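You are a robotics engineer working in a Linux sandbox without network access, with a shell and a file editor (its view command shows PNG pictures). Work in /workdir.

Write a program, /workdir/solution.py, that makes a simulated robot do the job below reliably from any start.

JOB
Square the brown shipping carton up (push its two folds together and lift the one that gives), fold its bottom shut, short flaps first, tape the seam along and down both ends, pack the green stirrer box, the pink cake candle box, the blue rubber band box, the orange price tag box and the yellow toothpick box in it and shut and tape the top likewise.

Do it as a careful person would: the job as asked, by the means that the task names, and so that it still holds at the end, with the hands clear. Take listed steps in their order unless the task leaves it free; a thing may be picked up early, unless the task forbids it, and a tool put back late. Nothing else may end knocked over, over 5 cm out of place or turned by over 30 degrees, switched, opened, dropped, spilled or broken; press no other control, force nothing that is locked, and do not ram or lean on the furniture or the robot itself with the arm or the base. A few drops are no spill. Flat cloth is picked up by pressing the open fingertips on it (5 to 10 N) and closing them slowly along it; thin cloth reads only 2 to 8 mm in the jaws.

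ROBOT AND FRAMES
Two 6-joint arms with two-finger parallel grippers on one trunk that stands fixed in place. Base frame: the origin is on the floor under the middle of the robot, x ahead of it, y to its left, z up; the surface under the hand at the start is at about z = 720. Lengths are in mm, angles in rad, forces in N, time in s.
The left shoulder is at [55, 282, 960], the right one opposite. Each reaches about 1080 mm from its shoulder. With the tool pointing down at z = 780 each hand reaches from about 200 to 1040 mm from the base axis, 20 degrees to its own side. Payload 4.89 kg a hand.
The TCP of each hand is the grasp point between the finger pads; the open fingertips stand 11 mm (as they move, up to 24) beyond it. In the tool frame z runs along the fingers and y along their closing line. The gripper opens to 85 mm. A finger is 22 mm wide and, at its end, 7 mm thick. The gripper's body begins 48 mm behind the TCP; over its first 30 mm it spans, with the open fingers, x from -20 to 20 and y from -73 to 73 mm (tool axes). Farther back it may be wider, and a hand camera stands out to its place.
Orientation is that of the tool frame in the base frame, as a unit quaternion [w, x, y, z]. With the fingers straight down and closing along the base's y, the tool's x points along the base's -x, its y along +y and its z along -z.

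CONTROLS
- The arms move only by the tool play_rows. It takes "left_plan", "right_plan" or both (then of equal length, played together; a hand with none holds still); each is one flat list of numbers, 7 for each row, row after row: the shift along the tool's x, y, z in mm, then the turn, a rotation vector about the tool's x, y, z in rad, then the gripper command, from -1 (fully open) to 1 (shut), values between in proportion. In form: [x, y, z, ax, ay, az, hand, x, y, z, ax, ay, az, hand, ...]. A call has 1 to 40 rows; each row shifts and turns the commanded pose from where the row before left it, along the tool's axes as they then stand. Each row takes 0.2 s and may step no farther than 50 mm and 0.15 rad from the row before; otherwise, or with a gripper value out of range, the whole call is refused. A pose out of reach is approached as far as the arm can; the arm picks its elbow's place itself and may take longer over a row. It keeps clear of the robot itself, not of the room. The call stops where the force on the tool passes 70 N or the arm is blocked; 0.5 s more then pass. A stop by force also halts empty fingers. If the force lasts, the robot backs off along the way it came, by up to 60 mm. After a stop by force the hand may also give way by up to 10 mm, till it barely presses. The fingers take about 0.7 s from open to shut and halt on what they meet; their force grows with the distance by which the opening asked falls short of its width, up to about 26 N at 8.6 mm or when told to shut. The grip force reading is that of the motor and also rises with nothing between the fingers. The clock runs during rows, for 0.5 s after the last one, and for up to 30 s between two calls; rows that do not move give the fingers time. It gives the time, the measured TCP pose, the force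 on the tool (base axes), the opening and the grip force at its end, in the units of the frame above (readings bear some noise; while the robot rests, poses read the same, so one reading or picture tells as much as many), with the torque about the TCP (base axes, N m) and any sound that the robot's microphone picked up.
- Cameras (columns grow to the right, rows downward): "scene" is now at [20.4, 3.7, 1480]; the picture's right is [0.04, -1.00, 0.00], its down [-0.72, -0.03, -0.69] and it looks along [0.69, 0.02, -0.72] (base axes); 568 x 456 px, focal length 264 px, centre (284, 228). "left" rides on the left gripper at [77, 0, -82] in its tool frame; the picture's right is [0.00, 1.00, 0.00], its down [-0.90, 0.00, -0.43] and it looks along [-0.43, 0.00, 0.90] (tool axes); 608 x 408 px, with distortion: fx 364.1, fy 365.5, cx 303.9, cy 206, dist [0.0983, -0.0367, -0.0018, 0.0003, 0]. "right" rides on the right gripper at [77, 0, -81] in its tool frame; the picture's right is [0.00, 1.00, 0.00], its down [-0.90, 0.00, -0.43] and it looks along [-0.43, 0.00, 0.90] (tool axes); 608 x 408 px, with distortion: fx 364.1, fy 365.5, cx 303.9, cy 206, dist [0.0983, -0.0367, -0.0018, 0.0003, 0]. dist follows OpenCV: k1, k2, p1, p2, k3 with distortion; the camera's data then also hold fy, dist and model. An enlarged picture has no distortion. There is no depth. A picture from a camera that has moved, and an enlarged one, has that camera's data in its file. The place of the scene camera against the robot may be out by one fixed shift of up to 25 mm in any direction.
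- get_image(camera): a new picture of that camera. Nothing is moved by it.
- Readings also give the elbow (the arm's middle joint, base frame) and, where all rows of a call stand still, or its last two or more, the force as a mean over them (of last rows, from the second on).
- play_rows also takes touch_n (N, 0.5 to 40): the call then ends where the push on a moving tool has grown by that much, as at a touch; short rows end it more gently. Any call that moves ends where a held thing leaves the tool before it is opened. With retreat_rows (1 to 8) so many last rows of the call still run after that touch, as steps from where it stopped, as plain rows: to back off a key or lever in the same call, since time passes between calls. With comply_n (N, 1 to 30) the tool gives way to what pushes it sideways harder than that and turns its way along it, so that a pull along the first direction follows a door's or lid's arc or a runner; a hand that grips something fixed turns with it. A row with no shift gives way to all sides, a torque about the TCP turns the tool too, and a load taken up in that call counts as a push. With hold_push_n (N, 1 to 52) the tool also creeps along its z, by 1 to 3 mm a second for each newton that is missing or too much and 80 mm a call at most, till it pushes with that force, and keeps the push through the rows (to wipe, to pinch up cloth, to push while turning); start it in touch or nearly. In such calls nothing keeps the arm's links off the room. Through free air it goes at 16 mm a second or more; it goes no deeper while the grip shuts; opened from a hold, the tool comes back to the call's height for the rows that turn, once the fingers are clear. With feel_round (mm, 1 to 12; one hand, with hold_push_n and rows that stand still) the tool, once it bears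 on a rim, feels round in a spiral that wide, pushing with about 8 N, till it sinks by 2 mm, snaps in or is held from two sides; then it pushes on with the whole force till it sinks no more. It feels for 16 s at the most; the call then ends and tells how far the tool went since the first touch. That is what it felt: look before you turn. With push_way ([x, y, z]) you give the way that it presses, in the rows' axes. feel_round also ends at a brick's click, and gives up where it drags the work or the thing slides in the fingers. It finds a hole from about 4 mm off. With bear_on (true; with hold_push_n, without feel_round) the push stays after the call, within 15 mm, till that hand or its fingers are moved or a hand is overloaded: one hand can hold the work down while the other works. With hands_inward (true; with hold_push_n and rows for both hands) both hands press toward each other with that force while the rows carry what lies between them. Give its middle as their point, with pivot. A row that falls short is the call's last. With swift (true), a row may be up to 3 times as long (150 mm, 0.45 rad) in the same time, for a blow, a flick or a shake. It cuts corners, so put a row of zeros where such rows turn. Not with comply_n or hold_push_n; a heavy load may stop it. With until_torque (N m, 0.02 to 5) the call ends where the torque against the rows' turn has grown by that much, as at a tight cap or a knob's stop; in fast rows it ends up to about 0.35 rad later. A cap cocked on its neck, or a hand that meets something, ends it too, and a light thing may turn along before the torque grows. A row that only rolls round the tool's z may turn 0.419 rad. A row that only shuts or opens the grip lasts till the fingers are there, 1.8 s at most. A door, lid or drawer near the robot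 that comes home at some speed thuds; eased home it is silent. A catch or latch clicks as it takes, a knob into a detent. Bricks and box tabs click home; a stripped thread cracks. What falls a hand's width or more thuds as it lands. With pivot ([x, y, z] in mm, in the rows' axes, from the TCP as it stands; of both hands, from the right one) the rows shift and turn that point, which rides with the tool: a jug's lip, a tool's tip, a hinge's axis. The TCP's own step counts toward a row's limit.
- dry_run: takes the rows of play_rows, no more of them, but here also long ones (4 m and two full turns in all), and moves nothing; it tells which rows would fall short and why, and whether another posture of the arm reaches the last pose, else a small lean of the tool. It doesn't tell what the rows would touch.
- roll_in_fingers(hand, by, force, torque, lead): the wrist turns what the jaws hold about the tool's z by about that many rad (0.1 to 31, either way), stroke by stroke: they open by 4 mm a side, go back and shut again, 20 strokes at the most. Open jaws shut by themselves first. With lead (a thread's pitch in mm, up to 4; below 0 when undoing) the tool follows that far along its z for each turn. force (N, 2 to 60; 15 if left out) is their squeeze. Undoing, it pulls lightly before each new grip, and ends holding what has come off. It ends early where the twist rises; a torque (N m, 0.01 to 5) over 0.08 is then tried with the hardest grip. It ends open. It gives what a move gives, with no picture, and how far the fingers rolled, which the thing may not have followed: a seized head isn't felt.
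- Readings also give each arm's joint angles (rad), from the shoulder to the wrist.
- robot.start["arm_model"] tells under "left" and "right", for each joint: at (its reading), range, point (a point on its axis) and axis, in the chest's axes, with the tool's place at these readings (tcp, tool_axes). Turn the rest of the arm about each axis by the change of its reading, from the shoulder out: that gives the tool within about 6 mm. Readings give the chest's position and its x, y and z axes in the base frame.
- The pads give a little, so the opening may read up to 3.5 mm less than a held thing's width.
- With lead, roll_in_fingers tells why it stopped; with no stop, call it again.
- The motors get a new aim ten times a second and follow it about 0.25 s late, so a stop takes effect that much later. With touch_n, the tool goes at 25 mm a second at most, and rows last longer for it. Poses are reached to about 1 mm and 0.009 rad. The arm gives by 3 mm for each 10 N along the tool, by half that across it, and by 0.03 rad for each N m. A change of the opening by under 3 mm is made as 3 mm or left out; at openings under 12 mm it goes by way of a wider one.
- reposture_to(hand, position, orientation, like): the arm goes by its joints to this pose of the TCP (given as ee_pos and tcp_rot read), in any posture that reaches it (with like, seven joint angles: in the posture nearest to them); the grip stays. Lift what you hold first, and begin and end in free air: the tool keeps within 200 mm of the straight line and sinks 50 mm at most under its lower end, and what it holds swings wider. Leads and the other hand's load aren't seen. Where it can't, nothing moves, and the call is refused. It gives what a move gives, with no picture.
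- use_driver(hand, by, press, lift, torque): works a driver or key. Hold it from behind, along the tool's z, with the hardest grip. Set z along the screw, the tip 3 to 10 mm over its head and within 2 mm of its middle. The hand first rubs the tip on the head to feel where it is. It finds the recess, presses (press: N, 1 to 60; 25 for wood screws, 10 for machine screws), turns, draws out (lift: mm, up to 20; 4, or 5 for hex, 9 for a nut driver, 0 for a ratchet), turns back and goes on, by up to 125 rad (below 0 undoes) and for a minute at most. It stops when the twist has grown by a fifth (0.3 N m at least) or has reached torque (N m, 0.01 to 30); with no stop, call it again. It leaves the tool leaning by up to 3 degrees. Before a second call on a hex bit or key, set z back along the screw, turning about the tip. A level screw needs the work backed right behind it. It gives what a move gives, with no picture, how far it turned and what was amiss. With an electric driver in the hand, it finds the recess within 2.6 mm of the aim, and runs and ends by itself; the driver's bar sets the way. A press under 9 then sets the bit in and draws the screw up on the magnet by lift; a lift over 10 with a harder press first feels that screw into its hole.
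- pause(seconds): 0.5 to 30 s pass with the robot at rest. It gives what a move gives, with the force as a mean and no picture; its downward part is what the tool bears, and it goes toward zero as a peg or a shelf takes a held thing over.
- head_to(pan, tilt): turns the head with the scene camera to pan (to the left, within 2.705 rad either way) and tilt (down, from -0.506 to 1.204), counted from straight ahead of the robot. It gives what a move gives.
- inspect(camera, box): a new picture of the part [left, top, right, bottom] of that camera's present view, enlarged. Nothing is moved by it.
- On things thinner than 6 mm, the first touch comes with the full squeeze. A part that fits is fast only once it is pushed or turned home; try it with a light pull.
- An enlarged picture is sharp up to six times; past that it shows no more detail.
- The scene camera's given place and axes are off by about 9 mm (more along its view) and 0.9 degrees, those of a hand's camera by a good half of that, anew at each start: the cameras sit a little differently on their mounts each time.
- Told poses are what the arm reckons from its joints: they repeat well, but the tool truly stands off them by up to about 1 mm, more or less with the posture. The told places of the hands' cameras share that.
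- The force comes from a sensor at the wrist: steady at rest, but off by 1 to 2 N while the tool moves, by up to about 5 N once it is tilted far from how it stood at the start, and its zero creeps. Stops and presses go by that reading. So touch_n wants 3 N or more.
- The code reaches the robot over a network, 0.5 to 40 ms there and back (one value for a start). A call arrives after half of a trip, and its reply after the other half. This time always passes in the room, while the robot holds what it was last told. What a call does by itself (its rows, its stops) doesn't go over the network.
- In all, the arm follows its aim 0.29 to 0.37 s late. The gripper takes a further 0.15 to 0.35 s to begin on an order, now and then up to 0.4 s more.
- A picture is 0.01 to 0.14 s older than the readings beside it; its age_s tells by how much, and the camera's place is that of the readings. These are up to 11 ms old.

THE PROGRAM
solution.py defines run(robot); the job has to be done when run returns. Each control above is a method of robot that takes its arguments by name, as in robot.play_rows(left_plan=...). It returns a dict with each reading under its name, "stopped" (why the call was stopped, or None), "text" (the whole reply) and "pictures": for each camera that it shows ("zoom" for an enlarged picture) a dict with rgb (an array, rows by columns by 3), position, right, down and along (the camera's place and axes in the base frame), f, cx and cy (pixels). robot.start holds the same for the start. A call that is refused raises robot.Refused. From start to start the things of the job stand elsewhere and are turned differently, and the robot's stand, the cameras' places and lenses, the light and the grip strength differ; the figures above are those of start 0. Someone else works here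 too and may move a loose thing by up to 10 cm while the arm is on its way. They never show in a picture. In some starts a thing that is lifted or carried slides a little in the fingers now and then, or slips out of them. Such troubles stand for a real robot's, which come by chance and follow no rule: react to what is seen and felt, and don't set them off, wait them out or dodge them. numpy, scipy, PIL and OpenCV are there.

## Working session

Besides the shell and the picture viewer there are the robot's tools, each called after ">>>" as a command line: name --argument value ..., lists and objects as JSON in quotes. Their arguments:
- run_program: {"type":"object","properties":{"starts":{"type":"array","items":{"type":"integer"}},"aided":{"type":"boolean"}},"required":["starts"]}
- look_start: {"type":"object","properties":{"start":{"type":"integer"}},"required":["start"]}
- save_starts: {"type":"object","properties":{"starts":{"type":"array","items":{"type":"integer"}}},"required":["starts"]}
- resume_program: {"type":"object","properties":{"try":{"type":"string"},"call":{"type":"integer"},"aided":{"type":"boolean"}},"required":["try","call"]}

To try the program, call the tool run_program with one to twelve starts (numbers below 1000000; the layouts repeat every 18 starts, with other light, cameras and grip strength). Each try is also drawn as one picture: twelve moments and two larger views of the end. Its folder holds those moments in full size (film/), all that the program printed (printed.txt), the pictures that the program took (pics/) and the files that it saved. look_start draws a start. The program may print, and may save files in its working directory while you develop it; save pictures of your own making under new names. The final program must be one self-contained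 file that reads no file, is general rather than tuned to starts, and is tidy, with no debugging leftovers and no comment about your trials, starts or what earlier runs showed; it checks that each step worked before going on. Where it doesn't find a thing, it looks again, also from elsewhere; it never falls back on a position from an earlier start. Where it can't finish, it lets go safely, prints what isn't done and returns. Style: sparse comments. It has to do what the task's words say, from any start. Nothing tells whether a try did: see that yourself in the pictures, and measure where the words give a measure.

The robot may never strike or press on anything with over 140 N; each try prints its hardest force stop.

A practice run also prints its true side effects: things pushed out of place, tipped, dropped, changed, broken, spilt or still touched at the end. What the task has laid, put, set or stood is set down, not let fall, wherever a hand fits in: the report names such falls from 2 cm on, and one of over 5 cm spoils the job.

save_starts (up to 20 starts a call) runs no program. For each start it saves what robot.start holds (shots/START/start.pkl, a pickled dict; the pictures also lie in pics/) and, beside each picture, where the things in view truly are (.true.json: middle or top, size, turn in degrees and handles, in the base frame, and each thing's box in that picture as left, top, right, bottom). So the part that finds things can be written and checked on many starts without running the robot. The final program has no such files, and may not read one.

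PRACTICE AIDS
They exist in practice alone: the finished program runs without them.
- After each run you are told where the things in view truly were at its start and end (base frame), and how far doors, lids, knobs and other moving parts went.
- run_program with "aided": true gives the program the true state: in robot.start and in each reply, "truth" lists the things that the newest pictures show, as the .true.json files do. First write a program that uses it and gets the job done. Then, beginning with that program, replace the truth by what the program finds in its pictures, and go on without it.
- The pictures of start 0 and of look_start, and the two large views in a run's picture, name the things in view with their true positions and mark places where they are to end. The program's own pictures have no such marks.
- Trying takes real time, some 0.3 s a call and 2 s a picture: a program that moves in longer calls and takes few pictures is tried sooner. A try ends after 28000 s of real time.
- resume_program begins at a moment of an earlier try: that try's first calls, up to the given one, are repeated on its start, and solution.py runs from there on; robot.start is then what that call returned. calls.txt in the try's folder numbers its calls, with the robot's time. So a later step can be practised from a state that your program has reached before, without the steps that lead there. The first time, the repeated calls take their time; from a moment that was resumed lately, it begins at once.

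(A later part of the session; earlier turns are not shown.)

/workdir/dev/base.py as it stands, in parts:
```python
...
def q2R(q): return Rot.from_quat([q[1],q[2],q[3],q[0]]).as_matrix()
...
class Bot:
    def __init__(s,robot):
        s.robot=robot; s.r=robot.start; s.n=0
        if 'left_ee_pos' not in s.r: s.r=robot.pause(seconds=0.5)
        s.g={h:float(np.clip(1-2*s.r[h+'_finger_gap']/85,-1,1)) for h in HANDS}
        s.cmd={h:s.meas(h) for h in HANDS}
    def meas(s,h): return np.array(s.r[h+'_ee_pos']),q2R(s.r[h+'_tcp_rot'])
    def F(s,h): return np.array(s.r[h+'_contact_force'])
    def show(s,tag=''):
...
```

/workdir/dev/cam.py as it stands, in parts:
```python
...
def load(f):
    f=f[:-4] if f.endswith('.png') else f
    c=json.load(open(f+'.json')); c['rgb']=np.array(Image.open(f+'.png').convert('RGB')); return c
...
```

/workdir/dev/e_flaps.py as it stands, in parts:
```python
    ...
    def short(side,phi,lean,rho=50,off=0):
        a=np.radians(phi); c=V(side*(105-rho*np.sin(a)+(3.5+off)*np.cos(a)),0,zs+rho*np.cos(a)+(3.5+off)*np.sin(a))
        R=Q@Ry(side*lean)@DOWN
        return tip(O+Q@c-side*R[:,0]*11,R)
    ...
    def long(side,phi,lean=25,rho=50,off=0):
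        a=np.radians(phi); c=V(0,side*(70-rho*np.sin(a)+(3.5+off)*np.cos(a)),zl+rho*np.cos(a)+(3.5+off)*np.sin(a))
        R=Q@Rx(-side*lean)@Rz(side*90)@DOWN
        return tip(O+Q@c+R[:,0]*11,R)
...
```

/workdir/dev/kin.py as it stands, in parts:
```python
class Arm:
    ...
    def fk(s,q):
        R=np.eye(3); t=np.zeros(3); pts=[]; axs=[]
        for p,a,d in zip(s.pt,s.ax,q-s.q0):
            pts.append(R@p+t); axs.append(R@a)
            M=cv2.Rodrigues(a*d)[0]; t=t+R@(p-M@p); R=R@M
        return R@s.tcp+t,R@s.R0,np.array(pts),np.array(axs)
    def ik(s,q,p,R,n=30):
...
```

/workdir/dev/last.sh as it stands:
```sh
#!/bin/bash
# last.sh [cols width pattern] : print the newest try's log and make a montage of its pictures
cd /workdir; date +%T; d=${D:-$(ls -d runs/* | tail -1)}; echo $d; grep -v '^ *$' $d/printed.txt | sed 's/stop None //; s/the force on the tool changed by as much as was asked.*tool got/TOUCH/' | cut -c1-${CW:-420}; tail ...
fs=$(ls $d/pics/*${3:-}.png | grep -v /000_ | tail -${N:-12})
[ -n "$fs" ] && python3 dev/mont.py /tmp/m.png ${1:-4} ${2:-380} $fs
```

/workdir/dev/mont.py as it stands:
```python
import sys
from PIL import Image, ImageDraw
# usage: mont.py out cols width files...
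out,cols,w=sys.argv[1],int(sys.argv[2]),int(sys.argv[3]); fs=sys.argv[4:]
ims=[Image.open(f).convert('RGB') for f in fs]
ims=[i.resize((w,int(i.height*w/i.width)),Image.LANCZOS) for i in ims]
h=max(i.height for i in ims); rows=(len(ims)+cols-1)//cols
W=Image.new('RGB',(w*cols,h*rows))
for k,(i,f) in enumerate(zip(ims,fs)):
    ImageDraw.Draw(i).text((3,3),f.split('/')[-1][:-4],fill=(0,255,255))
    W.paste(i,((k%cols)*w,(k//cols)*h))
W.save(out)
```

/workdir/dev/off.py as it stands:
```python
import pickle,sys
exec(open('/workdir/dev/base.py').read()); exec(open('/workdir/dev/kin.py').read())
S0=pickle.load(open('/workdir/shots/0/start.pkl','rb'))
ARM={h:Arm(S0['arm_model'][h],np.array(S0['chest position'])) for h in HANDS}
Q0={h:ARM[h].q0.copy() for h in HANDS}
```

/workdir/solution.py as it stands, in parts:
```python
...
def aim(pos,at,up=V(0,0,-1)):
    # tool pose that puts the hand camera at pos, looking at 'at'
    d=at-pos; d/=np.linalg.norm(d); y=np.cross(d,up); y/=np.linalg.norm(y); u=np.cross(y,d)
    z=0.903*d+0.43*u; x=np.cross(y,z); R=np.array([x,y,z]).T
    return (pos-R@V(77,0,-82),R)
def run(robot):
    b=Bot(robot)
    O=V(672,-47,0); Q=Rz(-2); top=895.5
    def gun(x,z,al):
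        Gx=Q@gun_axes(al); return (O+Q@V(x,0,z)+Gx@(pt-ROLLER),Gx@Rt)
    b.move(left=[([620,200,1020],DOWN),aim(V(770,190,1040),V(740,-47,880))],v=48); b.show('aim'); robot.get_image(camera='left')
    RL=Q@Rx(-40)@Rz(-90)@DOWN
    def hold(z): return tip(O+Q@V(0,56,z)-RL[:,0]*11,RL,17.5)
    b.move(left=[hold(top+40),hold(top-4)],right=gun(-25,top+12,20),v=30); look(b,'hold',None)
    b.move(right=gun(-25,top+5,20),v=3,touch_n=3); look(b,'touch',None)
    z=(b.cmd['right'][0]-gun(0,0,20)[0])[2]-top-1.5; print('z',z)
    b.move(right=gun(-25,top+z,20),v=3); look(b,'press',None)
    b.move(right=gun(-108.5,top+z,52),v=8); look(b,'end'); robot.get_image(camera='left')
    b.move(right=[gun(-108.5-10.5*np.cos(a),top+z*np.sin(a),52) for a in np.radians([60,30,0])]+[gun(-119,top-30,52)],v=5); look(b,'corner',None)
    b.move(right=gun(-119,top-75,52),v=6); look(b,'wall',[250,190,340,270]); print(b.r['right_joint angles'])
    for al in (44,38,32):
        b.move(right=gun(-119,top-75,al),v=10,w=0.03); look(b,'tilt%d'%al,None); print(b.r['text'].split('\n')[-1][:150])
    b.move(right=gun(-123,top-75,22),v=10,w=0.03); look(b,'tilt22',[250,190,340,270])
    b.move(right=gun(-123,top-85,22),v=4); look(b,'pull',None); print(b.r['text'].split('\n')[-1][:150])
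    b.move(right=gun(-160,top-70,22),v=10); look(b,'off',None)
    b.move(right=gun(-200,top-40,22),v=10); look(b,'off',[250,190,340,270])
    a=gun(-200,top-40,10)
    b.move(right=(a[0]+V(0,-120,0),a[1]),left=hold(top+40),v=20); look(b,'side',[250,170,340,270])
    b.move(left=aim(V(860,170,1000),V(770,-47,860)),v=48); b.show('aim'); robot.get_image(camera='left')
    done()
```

```bash
cd /workdir; dev/last.sh 3 600
```

```text
17:01:26
runs/015_start0
aim t=125.0 l p[ 757.    82.3 1008.1] F[-0.8  0.3  0.2] gap 70.4 | r p[ 668.9  -51.5 1117.3] F[ 0.4 -0.2 -4.5] gap 22.0
hold None t127 FL [-1.3 -0.1  3.5] F [-0.9 -0.4  8.6] M [0.31, 0.4, 0.04] gap 26.8 d [-1.8 -0.1  4.9] 
touch stopped in row 3 (right hand): TOUCH t128 FL [0.1 0.7 0.6] F [ 0.3 -0.3 -3.6] M [0.1, 0.14, -0.01] gap 24.4 d [0. 0. 0.] 
z 13.733208461414279
press None t129 FL [0.  0.3 0.1] F [ 0.2 -0.1 -1.6] M [0.2, 0.14, 0.01] gap 24.4 d [ 0.8 -0.8  1.4] 
end stopped in row 5 (right hand): the held thing left the tool; the commanded pose is now the measured one t130 FL [-0.6  0.1  0.9] F [ 0.6 -0.6 -0.8] M [0.16, 0.01, 0.05] gap 22.0 d [0. 0. 0.] 
     [('carton', [677.0, 26.0, 841.0], 179.0, 90), ('red tape gun', [614.0, -40.0, 1057.0], -3.0, 89)] [('front', 88.6), ('left ', 91.0), ('back ', 88.6), ('right', 89.6)]
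corner None t141 FL [-0.3  0.4  0.5] F [ 0.4 -1.7 -1.4] M [0.24, 0.2, 0.11] gap 25.6 d [0.2 0.6 0.2] 
wall None t143 FL [-0.4  0.6  0.4] F [ 0.7 -1.7 -1.1] M [0.21, 0.23, 0.14] gap 25.6 d [-0.2  0.6  0.5] 
     [('carton', [677.0, 26.0, 841.0], 179.0, 90), ('red tape gun', [471.0, -39.0, 940.0], -9.0, 91)] [('front', 88.5), ('left ', 91.0), ('back ', 88.5), ('right', 89.6)]
[0.319, 0.311, 0.0, 2.578, 3.937, 1.084, 1.826]
tilt44 None t145 FL [0.2 0.3 0.4] F [ 0.5 -1.4 -1.2] M [0.22, 0.22, 0.09] gap 25.6 d [-0.8  0.2  0.9] 
head pan, tilt: [0.035, 0.806]
tilt38 None t146 FL [-0.1  0.9  0.5] F [-1.3 -1.3 -1.8] M [0.25, 0.2, 0.03] gap 25.6 d [-0.9  0.4  0.8] 
head pan, tilt: [0.035, 0.806]
tilt32 None t148 FL [-0.6  0.6  1.4] F [-0.8 -0.5 -0.9] M [0.17, 0.22, 0.04] gap 25.6 d [-0.8 -0.2  0.8] 
head pan, tilt: [0.035, 0.806]
tilt22 None t150 FL [-0.1  0.9  0.8] F [-1.8 -0.8 -1.6] M [0.21, 0.2, 0.01] gap 24.8 d [-0.8 -0.3  0.7] 
     [('carton', [701.0, 29.0, 841.0], -177.0, 90), ('red tape gun', [538.0, -41.0, 965.0], -17.0, 87)] [('front', 88.5), ('right', 89.6), ('back ', 88.4), ('left ', 90.9)]
pull None t151 FL [0.1 0.3 0.6] F [-2.1 -0.6 -0.7] M [0.1, 0.15, 0.0] gap 24.4 d [-1.  -0.   1.4] 
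head pan, tilt: [0.035, 0.806]
off None t152 FL [-0.3  0.6  0.1] F [ 1.  -0.4 -1.2] M [0.15, 0.22, 0.06] gap 24.4 d [ 0.1 -0.1  0.2] 
off None t154 FL [-0.9  0.7  0.5] F [ 0.5 -0.3 -1. ] M [0.12, 0.18, -0.01] gap 24.4 d [ 0. -0. -0.] 
     [('carton', [707.0, 29.0, 841.0], -176.0, 90), ('red tape gun', [463.0, -38.0, 1000.0], -16.0, 87)] [('front', 88.4), ('right', 89.6), ('back ', 88.4), ('left ', 90.9)]
side None t156 FL [-0.2  0.2 -1.9] F [ 0.3 -0.1 -1.3] M [0.1, 0.11, -0.04] gap 23.2 d [-0.8  0.2  0.8] 
     [('carton', [707.0, 29.0, 841.0], -176.0, 90), ('red tape gun', [494.0, -158.0, 997.0], -28.0, 87)] [('front', 88.4), ('right', 89.6), ('back ', 88.4), ('left ', 90.9)]
aim t=157.3 l p[817.1  69.2 976.9] F[-0.5 -0.6 -0.3] gap 70.4 | r p[ 469.7 -162.  1050.6] F[ 0.6  0.4 -0.9] gap 23.6
107 157.4 s get_image
```

View /tmp/m.png

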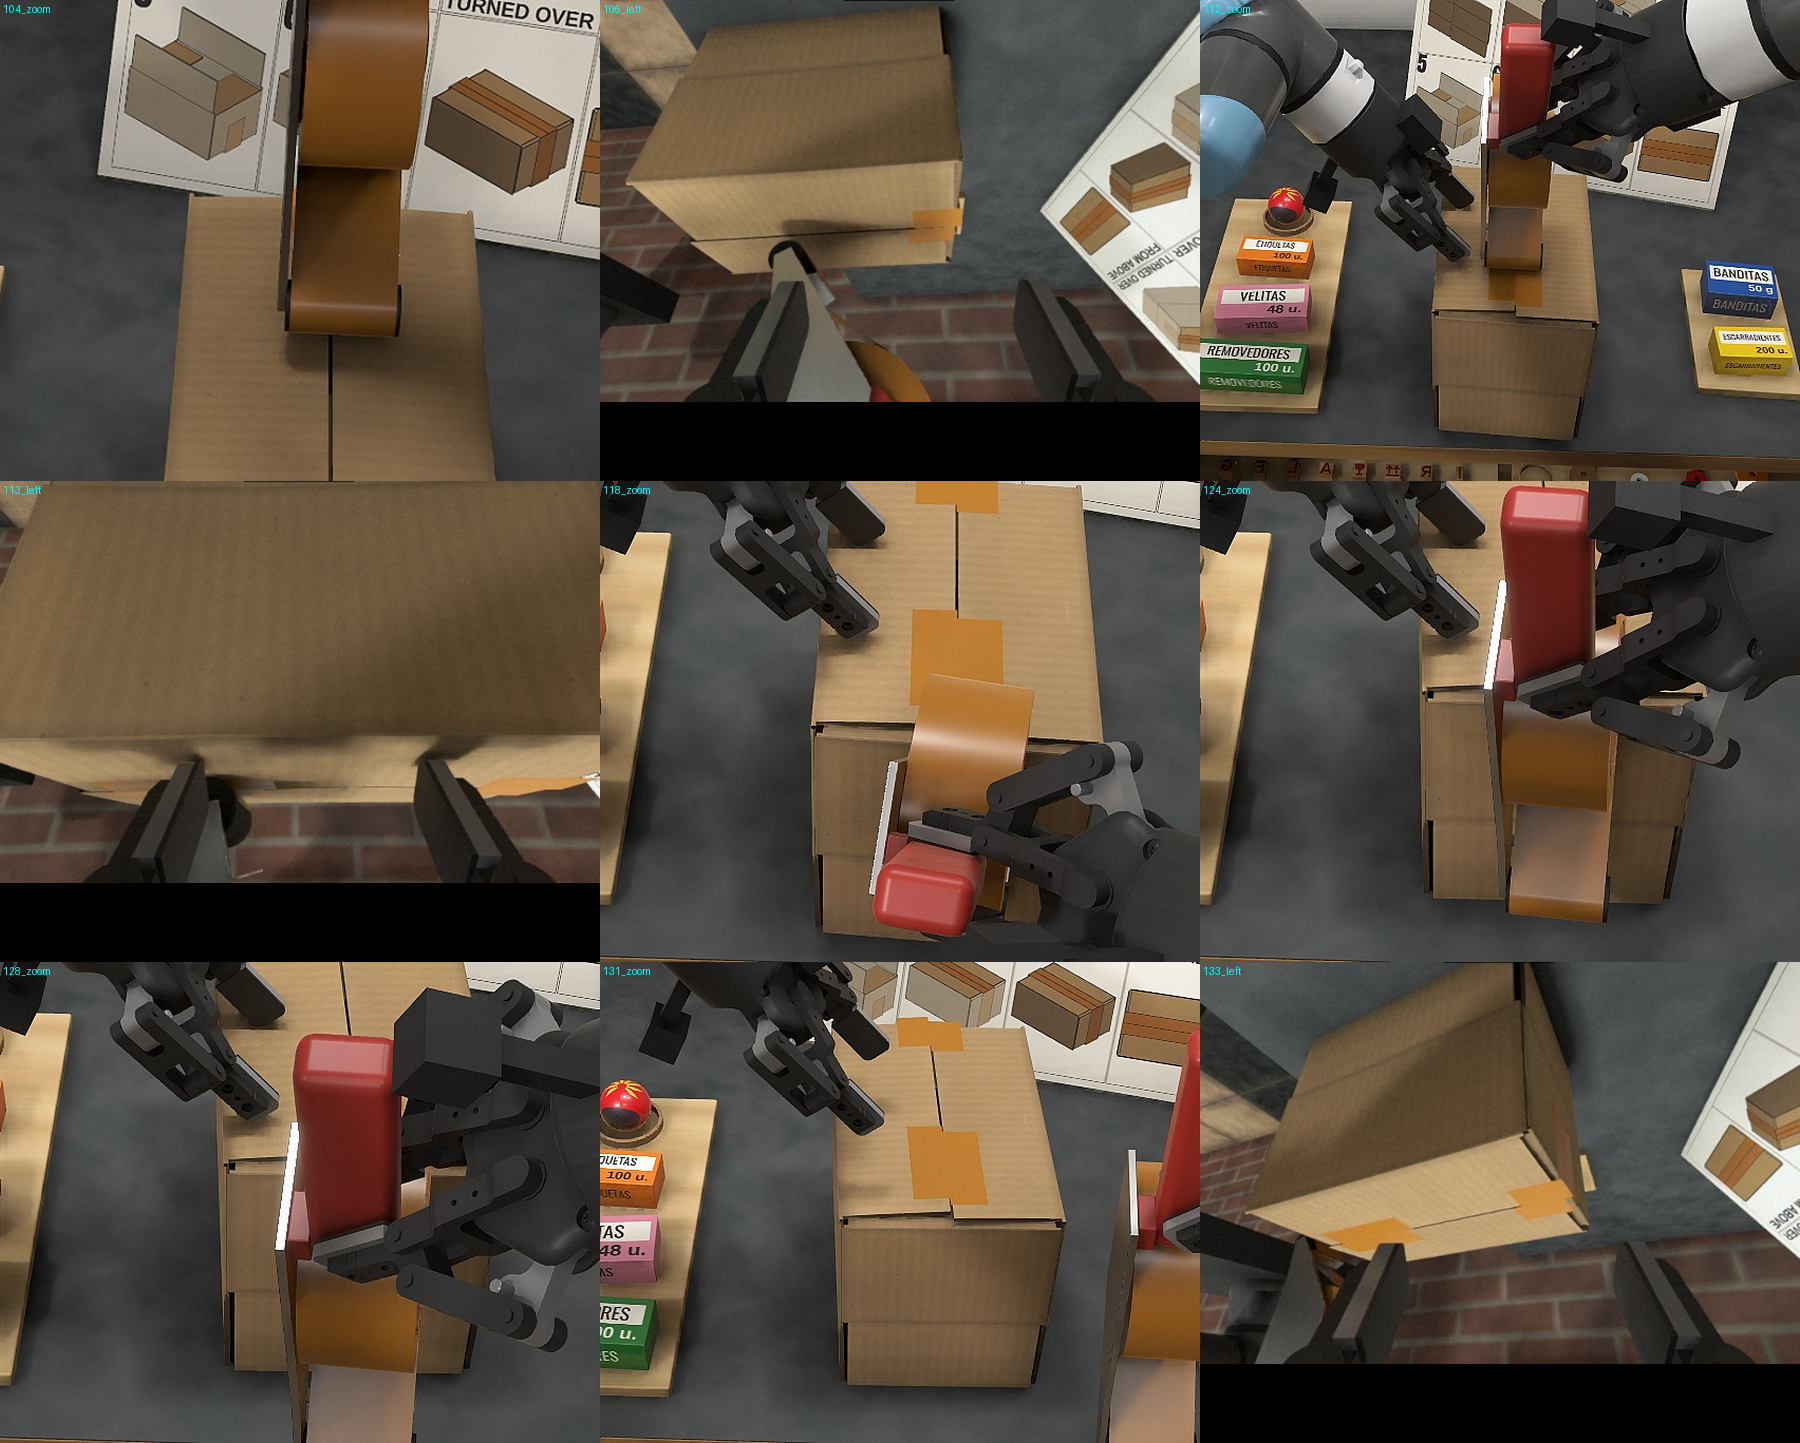

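```bash
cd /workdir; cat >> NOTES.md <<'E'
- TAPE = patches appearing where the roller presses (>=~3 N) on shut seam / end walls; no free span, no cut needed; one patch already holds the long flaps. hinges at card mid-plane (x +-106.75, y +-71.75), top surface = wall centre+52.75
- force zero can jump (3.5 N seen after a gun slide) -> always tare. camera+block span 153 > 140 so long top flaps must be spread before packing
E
cat > dev/core.py <<'E'
import re

import cv2
import numpy as np
from scipy.optimize import least_squares, minimize
from scipy.spatial.transform import Rotation

HANDS = ('left', 'right')
SIDE = {'left': 1, 'right': -1}
DOWN = np.diag([-1., 1., -1.])
OPEN, SHUT = 85., 0.


class Trouble(Exception):
    pass


def V(*a):
    return np.array(a, float)


def Rx(deg):
    return Rotation.from_euler('x', deg, degrees=True).as_matrix()


def Ry(deg):
    return Rotation.from_euler('y', deg, degrees=True).as_matrix()


def Rz(deg):
    return Rotation.from_euler('z', deg, degrees=True).as_matrix()


def sin(deg):
    return np.sin(np.radians(deg))


def cos(deg):
    return np.cos(np.radians(deg))


def wrap(deg, period=180):
    return (deg + period / 2) % period - period / 2


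UP = V(0, 0, 1)


def reach(gap):
    """How far the fingertips stand beyond the TCP at this opening."""
    return 23.7 - 57.15 * (0.9936 - np.sqrt(1 - (gap / 114.3 - 0.113) ** 2))


def tip_at(point, R, gap, x=0., y=0.):
    """The pose that puts the point (x, y) of the fingertips' plane on the given point."""
    return point - R @ V(x, y, reach(gap)), R, gap


def flat_side(hand, lean=0.):
    """Fingers down, closing along x, camera outward, leaning outward."""
    return Rx(-SIDE[hand] * lean) @ Rz(-90 * SIDE[hand]) @ DOWN


def shifted(pose, by):
    return (pose[0] + by,) + tuple(pose[1:])


class Arms:
    """Straight-line moves of both hands. A pose is (position, axes, opening)."""

    def __init__(self, robot):
        self.robot = robot
        self.now = robot.start if 'left_ee_pos' in robot.start else robot.pause(seconds=0.5)
        self.aim = {h: self.pose(h) + (min(self.gap(h), OPEN),) for h in HANDS}

    def pose(self, hand):
        w, x, y, z = self.now[hand + '_tcp_rot']
        return V(*self.now[hand + '_ee_pos']), Rotation.from_quat([x, y, z, w]).as_matrix()

    def force(self, hand):
        return V(*self.now[hand + '_contact_force'])

    def gap(self, hand):
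        return self.now[hand + '_finger_gap']

    def lag(self, hand):
        return self.pose(hand)[0] - self.aim[hand][0]

    def rest(self, seconds=0.5):
        self.now = self.robot.pause(seconds=seconds)

    def play(self, paths, **options):
        """Plays one pose a row; returns why it stopped, or None."""
        count, first = len(next(iter(paths.values()))), 0
        while first < count:
            plans, last = {}, min(count, first + 40)
            for hand, path in paths.items():
                (p, R, _), rows = self.aim[hand], []
                for p1, R1, gap in path[first:last]:
                    rows += [*R.T @ (p1 - p), *Rotation.from_matrix(R.T @ R1).as_rotvec(), 1 - 2 * gap / OPEN]
                    p, R = p1, R1
                plans[hand + '_plan'] = [round(float(v), 5) for v in rows]
                self.aim[hand] = path[last - 1]
            self.now = self.robot.play_rows(**plans, **options)
            why = self.now['stopped']
            if why:
                row = re.search(r'row (\d+)', why)
                self.row = first + (int(row.group(1)) if row else 1) - 1
                for hand, path in paths.items():
                    self.aim[hand] = self.pose(hand) + (path[min(self.row, count - 1)][2],)
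                return why
            first = last

    def rows(self, ways, step, turn):
        at = {h: self.aim[h] for h in ways}
        paths = {h: [] for h in ways}
        for i in range(max(map(len, ways.values()))):
            goal = {h: (tuple(w[min(i, len(w) - 1)]) + at[h][len(w[min(i, len(w) - 1)]):]) for h, w in ways.items()}
            spin = {h: Rotation.from_matrix(at[h][1].T @ goal[h][1]).as_rotvec() for h in ways}
            n = max(max(np.linalg.norm(goal[h][0] - at[h][0]) / step, np.linalg.norm(spin[h]) / turn) for h in ways)
            n = max(1, int(np.ceil(n)))
            for h in ways:
                paths[h] += [(at[h][0] + (goal[h][0] - at[h][0]) * k / n,
                              at[h][1] @ Rotation.from_rotvec(spin[h] * k / n).as_matrix(), goal[h][2])
                             for k in range(1, n + 1)]
            at = goal
        return paths

    def move(self, left=None, right=None, step=45., turn=0.14, touch=None):
        """Goes through the poses (a short tuple keeps the rest). With touch, returns whether it touched."""
        ways = {h: w if isinstance(w, list) else [w] for h, w in zip(HANDS, (left, right)) if w is not None}
        paths = self.rows(ways, step, turn)
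        for _ in range(6):
            why = self.play(paths, **({'touch_n': touch} if touch else {}))
            if not why:
                break
            if 'left the tool' in why:
                paths = self.rows({h: path[self.row:] or path[-1:] for h, path in paths.items()}, 48, 0.145)
            elif touch and 'as much as was asked' in why:
                return True
            else:
                raise Trouble(why)
        for hand in ways:
            if np.linalg.norm(self.lag(hand)) > 25:
                self.aim[hand] = self.pose(hand) + self.aim[hand][2:]
                raise Trouble('the %s hand fell short of its aim' % hand)
        return False

    def go(self, hand, way, **options):
        return self.move(**{hand: way}, **options)

    def by(self, hand, shift):
        return (self.aim[hand][0] + shift,)

    def grip(self, hand, gap):
        self.play({hand: [self.aim[hand][:2] + (gap,)]})

    def settle(self, **poses):
        """Takes up the arms' give, so that loaded hands truly stand at these poses."""
        self.move(**{h: shifted(p, -np.clip(self.lag(h), -8, 8)) for h, p in poses.items()}, step=4)
E
cat > dev/job.py <<'E'


# The carton: half length and width to the middle of the card, which is 2 * SKIN thick.
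HALF_X, HALF_Y, SKIN, FLAP = 106.75, 71.75, 1.75, 70.
SHORT_HINGE, LONG_HINGE = 47., 51.  # from the middle of the walls
OPEN_END, SHUT_END = LONG_HINGE + FLAP, LONG_HINGE + SKIN

GOODS = {'green': (118, 45, 30), 'pink': (100, 50, 26), 'blue': (75, 52, 34),
         'orange': (82, 40, 28), 'yellow': (75, 42, 30)}

# The gun's frame: x along the handle toward the roller, z up as it lies.
ROLLER, ROLLER_R = V(141.5, -49, 0), 12.
GUN_GRIP, GUN_AXES = V(-50, -18, 2), Ry(-45) @ DOWN


class Frame:
    def __init__(self, origin, yaw):
        self.o, self.yaw, self.R = V(*origin), yaw, Rz(yaw)

    def __call__(self, x, y, z=0.):
        return self.o + self.R @ V(x, y, z)

    def local(self, point):
        return self.R.T @ (point - self.o)


def on_flap(angle, radius, lean=0.):
    """(inward, up) from the hinge of a fingertip that pushes a flap's outer face; 0 degrees is upright."""
    if angle >= -lean:
        return V(radius * sin(angle) - SKIN * cos(angle), radius * cos(angle) + SKIN * sin(angle))
    return on_flap(angle, FLAP, -angle) + (FLAP - radius) * V(sin(lean), -cos(lean))


def arc(start, end, step=8.):
    return np.linspace(start, end, int(np.ceil(abs(end - start) / step)) + 1)[1:]


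class Job:
    def __init__(self, robot):
        self.arms = Arms(robot)
        self.eyes = Eyes(robot, self.arms)
        self.table = 720.

    # ---- squaring up

    def slide_flat(self, flat, goal):
        a = self.arms
        grip = lambda f, z: tip_at(f(0, 0, z), f.R @ DOWN, OPEN)
        a.move(right=[grip(flat, 120), grip(flat, 22)])
        if not a.move(right=grip(flat, 2), step=5, touch=4):
            raise Trouble('the flat carton is not under the hand')
        z = a.aim['right'][0][2] - reach(OPEN) - self.table - 5
        a.move(right=[grip(flat, z), grip(goal, z)], step=14, turn=0.04)
        a.move(right=grip(goal, 60))

    def square(self, flat):
        a = self.arms

        def fold(hand, y, z, lean):
            x, gap = (-4, 44.) if hand == 'left' else (-32, SHUT)
            return tip_at(flat(x, y, z), flat.R @ flat_side(hand, lean), gap, -11)

        a.move(left=[fold('left', 179, 90, 2), fold('left', 179, 18, 2)],
               right=[fold('right', -183, 90, -1), fold('right', -183, 18, -1)])
        a.move(left=fold('left', 179, -4, 2), step=4, touch=3)
        floor = a.pose('left')[0][2] - fold('left', 179, 0.5, 2)[0][2]
        log('floor', floor)
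        a.move(left=fold('left', 179, floor + 3.5, 2), right=fold('right', -183, floor + 1.2, -1), step=8)

        def opened(angle):
            """The hands at the two folds, with the left wall pair standing at this angle."""
            foot = V(np.interp(angle, [0, 20, 80], [-35, -35, 70]), 3.5)
            high, low = foot + 210 * V(cos(angle), sin(angle)), foot - V(140, 0)
            span = np.linalg.norm(high - low)
            press = max(5., span - 328) / 2
            high = high + (low - high) / span * press
            lean = np.interp(angle, [0, 30, 100], [-1, -1, 42])
            lift = 1.2 + 22 * max(0., sin(lean))
            slack = 3.5 * sin(angle) - min(press, np.interp(angle, [40, 90], [12, 1])) + lift * max(0., -cos(angle))
            return fold('left', high[0], floor + high[1], 2), fold('right', low[0] - slack, floor + lift, lean)

        a.move(*opened(0), step=3)
        log('push', a.force('left'), a.force('right'))
        for angles in (arc(0, 12, 2), arc(12, 40, 4), arc(40, 100, 5)):
            a.move(*map(list, zip(*map(opened, angles))), step=20)
            log('opened', angles[-1], a.force('left'), a.force('right'), note(self))
        a.move(left=[opened(100)[0]] + [opened(t)[0] for t in arc(100, 133, 3)], right=a.by('right', flat.R @ V(0, -150, 90)))
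        log('over', a.force('left'), note(self))
        a.rest(8)
        a.move(left=[opened(t)[0] for t in arc(133, 66, 5)], step=20)
        a.move(left=a.by('left', V(0, 40, 30)))
        log('rest', note(self))
        return Frame(flat(0, 25, HALF_X + SKIN), flat.yaw)

    # ---- turning over

    def tumble(self, start, goal, below, ahead):
        """Takes the carton between both hands and turns it by a quarter, its near end going up."""
        a = self.arms

        def palms(frame, roll, half):
            poses = []
            for s in (1, -1):
                out, up = V(0, s, 0), Ry(roll) @ UP
                z, x = -cos(30) * out - sin(30) * up, -sin(30) * out + cos(30) * up
                poses.append(tip_at(frame(0, s * half), frame.R @ np.array([x, np.cross(z, x), z]).T, 50., 11))
            return poses

        def both(*poses, **options):
            a.move(*map(list, zip(*poses)), **options)

        raised = lambda f, z: Frame(f.o + z * UP, f.yaw)
        hold = HALF_Y + SKIN - 4
        both(palms(raised(start, 110), -30, 150), palms(start, -45, 100))
        both(palms(start, -45, hold), step=6)
        log('squeeze', a.force('left'), a.force('right'))
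        way = []
        for t in np.r_[0, arc(0, 90, 7.5)]:
            o = start.o + (goal.o - start.o) * t / 90
            o[2] = self.table + below * cos(t) + ahead * sin(t) + 8
            way.append(palms(Frame(o, start.yaw + (goal.yaw - start.yaw) * t / 90), t - 45, hold))
        both(*way, step=30)
        log('turned', a.force('left'), a.force('right'))
        both(palms(raised(goal, -0.5), 45, hold), step=3)
        both(palms(goal, 45, 85), step=6)
        both(palms(raised(goal, 100), 15, 150))
        log('tumbled', note(self))

    # ---- flaps

    def spread(self, box):
        """Bends the long flaps outward, which makes room for the hands' cameras."""
        a = self.arms

        def inside(angle, radius=50., clear=0.):
            out, up = on_flap(angle, radius) - V(clear, 0)
            return [tip_at(box(0, SIDE[h] * (HALF_Y + out), LONG_HINGE + up), box.R @ flat_side(h, 22), SHUT, 11)
                    for h in HANDS]

        def both(*poses, **options):
            a.move(*map(list, zip(*poses)), **options)

        both(inside(0, 130, 0), inside(0, 90, 16), inside(0, 50, 16))
        both(*map(inside, arc(0, 100)), step=15)
        log('spread', a.force('left'), a.force('right'), note(self))
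        both(*map(inside, arc(100, 40, 10)), inside(15, 130))
        log('spread', note(self))

    def shut(self, box, long_start):
        """Folds the short flaps, then the long ones; ends with the left hand holding both long flaps down."""
        a = self.arms

        def near(angle, radius=62., clear=0.):
            inward, up = on_flap(angle, radius) - V(clear, 0)
            return tip_at(box(inward - HALF_X, 34, SHORT_HINGE + up), box.R @ flat_side('left', 12), OPEN, 11, -OPEN / 2)

        def far(angle, radius=44., clear=0.):
            inward, up = on_flap(angle, radius) - V(clear, 0)
            return tip_at(box(HALF_X - inward, -40, SHORT_HINGE + up), box.R @ flat_side('right', 12), SHUT, 11, 6.5)

        a.move(left=[near(0, 125, 14), near(0, 52, 14)], right=[far(0, 125, 20), far(0, 44, 20)])
        first = arc(0, 48)
        a.move(left=[near(t, np.interp(t, [0, 48], [52, 60])) for t in first] + [near(t) for t in arc(48, 55, 1.2)] + [near(t) for t in arc(55, 90, 6)],
               right=[far(t) for t in first] + [far(t) for t in arc(48, 94)], step=15)
        a.move(right=[far(94, 44), shifted(far(90), V(0, -5, 95))], left=shifted(near(90), -3.5 * UP))
        log('short', a.force('left'), a.lag('left'), note(self))

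        def right_flap(angle, clear=0.):
            inward, up = on_flap(angle, 50, 35) - V(clear, 0)
            R = box.R @ flat_side('right', 35)
            return tip_at(box(30, inward - HALF_Y, LONG_HINGE + up + np.interp(angle, [0, 90], [0, 12.6])), R, SHUT, -11)

        start = right_flap(long_start, 18)
        a.move(right=[(V(*start[0][:2], box.o[2] + OPEN_END + 60), start[1]), start])
        a.move(right=[right_flap(t) for t in arc(long_start, 90)], step=15)
        a.settle(right=right_flap(90))
        log('right flap', a.force('left'), a.force('right'), note(self))

        def left_flap(angle, clear=0.):
            inward, up = on_flap(angle, 45) - V(clear, 0)
            return tip_at(box(-80, HALF_Y - inward, LONG_HINGE + up), box.R @ Ry(-30) @ DOWN, 54., 11, 27)

        start = left_flap(long_start, 14)
        a.move(left=[a.by('left', V(0, 8, 100)), (V(*start[0][:2], box.o[2] + OPEN_END + 45), *start[1:]), start])
        a.move(left=[left_flap(t) for t in arc(long_start, 90)] + [shifted(left_flap(90), -4 * UP)], step=15)
        a.move(right=a.by('right', V(0, -50, 70)))
        a.settle(left=shifted(left_flap(90), -1 * UP))
        log('left flap', a.force('left'), a.lag('left'), note(self))

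    # ---- the tape gun

    def take_gun(self):
        a = self.arms
        a.move(right=(V(self.edge + 170, self.short.o[1] - 110, self.table + 250), DOWN, OPEN))
        gun = self.eyes.gun()
        yaw = max(gun.yaw - 15, min(gun.yaw, -7))
        p, R = gun(*GUN_GRIP), Rz(yaw) @ GUN_AXES
        a.move(right=[(p + V(-30, 80, 130), R, 60.), (p + V(-30, 0, 55),)])
        a.move(right=(p,), step=20)
        a.grip('right', SHUT)
        log('gun', a.gap('right'), a.force('right'))
        self.gun_place = p, R
        a.move(right=[(p + V(0, 0, 50),), (p + V(0, 70, 80),), (p + V(0, 120, 230),)], step=30)

    def put_gun(self):
        a = self.arms
        p, R = self.gun_place
        a.move(right=[(p + V(0, 130, 230), R), (p + V(0, 70, 80),), (p + V(0, 0, 50),), (p + V(0, 0, 15),)])
        a.move(right=(p + V(0, 0, -6),), step=3, touch=4)
        log('gun down', a.aim['right'][0] - p)
        a.grip('right', 60.)
        a.move(right=[(p + V(-30, 0, 55),), (p + V(-30, 80, 130),), (p + V(-30, 150, 230), flat_side('right', 20) )])

    def tape(self, box):
        a = self.arms
        end, top, depth = HALF_X + SKIN + ROLLER_R, SHUT_END + ROLLER_R, SHUT_END - 62

        def gun(x, z, lean):
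            axes = box.R @ Ry(90 - lean) @ Rx(90)
            return box(x, 0, z) + axes @ (GUN_GRIP - ROLLER), axes @ GUN_AXES, SHUT

        def feel(x, z, lean, into):
            """Touches a face with the roller; returns the free force and how far inward the face lay."""
            point = V(x, z)
            a.move(right=gun(*point - 12 * into, lean), step=20)
            free = a.force('right')
            if not a.move(right=gun(*point + 14 * into, lean), step=3, touch=3):
                raise Trouble('the roller met no carton')
            moved = box.R.T @ (a.aim['right'][0] - gun(x, z, lean)[0])
            return free, moved[[0, 2]] @ into

        def roll(stations, into, free, off, force):
            for x, z, lean in stations:
                a.move(right=gun(*V(x, z) + off * into, lean), step=8)
                push = -(box.R.T @ (a.force('right') - free))[[0, 2]] @ into
                log('  roll %.0f %.0f off %.1f push %.1f gap %.1f' % (x, z, off, push, a.gap('right')), a.force('left'))
                off += np.clip((force - push) / 3, -2, 2)
            return off

        over = gun(end + 14, top + 40, 5)
        a.move(right=[shifted(over, V(0, -150, 0)), over, gun(end + 14, depth, 5)])
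        free, far = feel(end, depth, 5, V(-1, 0))
        far = roll([(end, z, 5) for z in (depth, depth + 20, depth + 40, SHUT_END - 2)], V(-1, 0), free, far + 2.5, 5)
        corner = end - ROLLER_R - far + 2.5
        a.move(right=[gun(corner + 12 * cos(t), SHUT_END + 12 * sin(t), 5) for t in (30, 60)] + [gun(corner - 3, top + 6, 5)], step=5)
        a.move(right=gun(corner - 3, top - 10, 5), step=3, touch=3)
        down = -(a.aim['right'][0] - gun(0, top, 5)[0])[2] + 2
        down = roll([(corner - x, top, 5) for x in (3, 30, 65, 100, 135)], V(0, -1), free, down, 7)
        a.move(left=[a.by('left', V(-15, 0, 40)), (box(-60, 170, SHUT_END + 90), box.R @ flat_side('left', 25))])
        down = roll([(corner - x, top, t) for x, t in ((160, 20), (185, 35), (212, 50))], V(0, -1), free, down, 7)
        hold = lambda z: tip_at(box(45, 35, SHUT_END + z), box.R @ flat_side('left', 25), 54., 11)
        a.move(left=[hold(50), hold(10)])
        a.move(left=hold(-10), step=3, touch=4)
        a.move(left=a.by('left', -4.5 * UP), step=3)
        near = corner - 2 * (HALF_X + SKIN)
        a.move(right=[gun(near - 13 * cos(t), SHUT_END - down + 13 * sin(t), 50) for t in (60, 30)] + [gun(near - 20, SHUT_END - 6, 50)], step=5)
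        free, off = feel(near - ROLLER_R, SHUT_END - 6, 50, V(1, 0))
        roll([(near - ROLLER_R, z, 50) for z in (SHUT_END - 6, depth + 40, depth + 20, depth)], V(1, 0), free, off + 2, 5)
        a.move(right=gun(near - 35, depth, 45), step=8)
        away = gun(near - 45, top + 40, 20)
        a.move(right=[away, shifted(away, V(40, -170, 0))], left=[a.by('left', V(0, 10, 30)), a.by('left', V(-40, 170, 100))])
        log('taped', note(self))

    # ---- packing

    def pack(self, box):
        floor = -SHUT_END + 4 * SKIN + 0.5
        for name, hand, enter, sweep, x, z in (('green', 'left', 38, None, 38, floor), ('pink', 'left', -30, 14, -38, floor),
                                               ('blue', 'right', 0, -13, 0, floor - 4), ('orange', 'left', 36, None, 36, floor + 30),
                                               ('yellow', 'right', -36, None, -36, floor + 30)):
            self.pack_one(box, name, hand, enter, sweep, x, z)

    def pack_one(self, box, name, hand, enter, sweep, x, z):
        a = self.arms
        length, width, height = GOODS[name]
        high = box.o[2] + OPEN_END + 60
        board = self.long if hand == 'left' else self.short
        a.go(hand, (V(*board.o[:2], high + 40), flat_side(hand)))
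        thing = self.eyes.thing(name, hand)
        R = Rz(wrap(thing.yaw + 90 - 30 * SIDE[hand]) + 30 * SIDE[hand]) @ flat_side(hand)
        bite = height / 2 - 17
        p = tip_at(thing(0, 0, bite), R, width)[0]
        a.go(hand, [(p + 110 * UP, R, width + 24.), (p + 40 * UP,)])
        a.go(hand, (p,), step=15)
        a.grip(hand, SHUT)
        log(name, 'gap', a.gap(hand))
        place = lambda x, above: tip_at(box(x, 0, z + height / 2 + bite + above), box.R @ flat_side(hand), width)[:2]
        a.go(hand, [(V(*p[:2], high),), (V(*place(enter, 0)[0][:2], high), place(0, 0)[1])])
        a.go(hand, place(enter, 14), step=25)
        if sweep is not None:
            a.go(hand, [place(enter, 7), place(sweep, 7), place(x, 7)], step=8)
        a.go(hand, place(x, -10), step=3, touch=3)
        log(name, 'down', a.aim[hand][0] - place(x, 0)[0], a.force(hand))
        a.grip(hand, width + 9.)
        a.go(hand, (V(*a.aim[hand][0][:2], high),), step=30)
        a.go(hand, (box(-20, SIDE[hand] * 250, OPEN_END + 80),))
        log(name, note(self, name))
E
cat > dev/truth.py <<'E'


np.set_printoptions(precision=1, suppress=True, linewidth=200)
BOX=[210,130,390,290]
def log(*a): print('%.0f'%JOB.arms.now['t'],*a)
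def truth(robot,cam='scene'):
    r=robot.inspect(camera='scene',box=BOX) if cam=='scene' else robot.get_image(camera=cam)
    T=r.get('truth',[]); T=T['things'] if isinstance(T,dict) else T
    return {t['name'].replace('brown shipping ',''):t for t in T}
def note(job,*names):
    T=truth(job.arms.robot); s=[]
    if 'carton inside' in T: s.append('in %s y%.0f'%([int(v) for v in T['carton inside']['top']],T['carton inside']['yaw']))
    for k,t in T.items():
        if 'now' in t and (abs(t['now'])>4) and k not in('carton right wall','carton back wall'): s.append('%s %.0f'%(''.join(w[0] for w in k.split()[1:]),t['now']))
        if any(n in k for n in names): s.append('%s %s y%.0f t%s'%(k[:6],[int(v) for v in t['centre']],t['yaw'],t['tilt']))
    return '| '+'; '.join(s)
class Eyes:
    def __init__(s,robot,arms): s.robot=robot
    def find(s,name,*cams):
        for c in cams:
            for k,t in truth(s.robot,c).items():
                if (k==name if name=='carton' else name in k): return t
        raise Trouble('no '+name)
    def flat(s):
        t=s.find('carton','scene','left','right'); f=Frame(t['centre'][:2]+[720],t['yaw']+90); return Frame(f(0,-70),f.yaw)
    def gun(s):
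        t=s.find('gun','right'); return Frame(t['centre'],t['yaw'])
    def thing(s,name,hand):
        t=s.find(name,hand,'scene'); return Frame(t['centre'],t['yaw'])
    def box(s,z):
        t=s.find('inside','scene'); return Frame(t['top'][:2]+[z],wrap(t['yaw']))
E
cat > dev/main.py <<'E'


def run(robot):
    global JOB
    JOB=j=Job(robot); a=j.arms; e=j.eyes
    try:
        a.move(left=(V(620,300,1000),flat_side('left')),right=(V(620,-400,1000),DOWN))
        t=e.find('long goods','scene','left'); j.long=Frame(t['centre'],t['yaw']+90)
        t=e.find('short goods','scene','right'); j.short=Frame(t['centre'],t['yaw']+90)
        j.edge=j.long.o[0]-199
        corner=j.short(-90,55); y=max(corner[1],j.short(50,55)[1])+179
        goal=Frame((corner[0]+12,y,720),0)
        for i in range(3):
            flat=e.flat(); d=goal.o-flat.o; log('flat',d,flat.yaw)
            if abs(d[0])<5 and abs(d[1])<3 and abs(flat.yaw)<1.5: break
            j.slide_flat(flat,Frame(goal.o+d*0.08,-0.2*flat.yaw))
        tube=j.square(e.flat())
        x=np.clip(700,j.edge+100,j.edge+140); y=(j.long.o[1]-75+j.short.o[1]+55)/2
        at=lambda z:Frame((x,y,720+z),0)
        j.tumble(tube,at(OPEN_END),HALF_X+SKIN,OPEN_END)
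        box=e.box(720+OPEN_END); log('box',box.o,box.yaw,x,y)
        j.shut(box,0); j.take_gun(); j.tape(box); j.put_gun()
        j.tumble(e.box(720+OPEN_END),at(HALF_X+SKIN),OPEN_END,HALF_X+SKIN)
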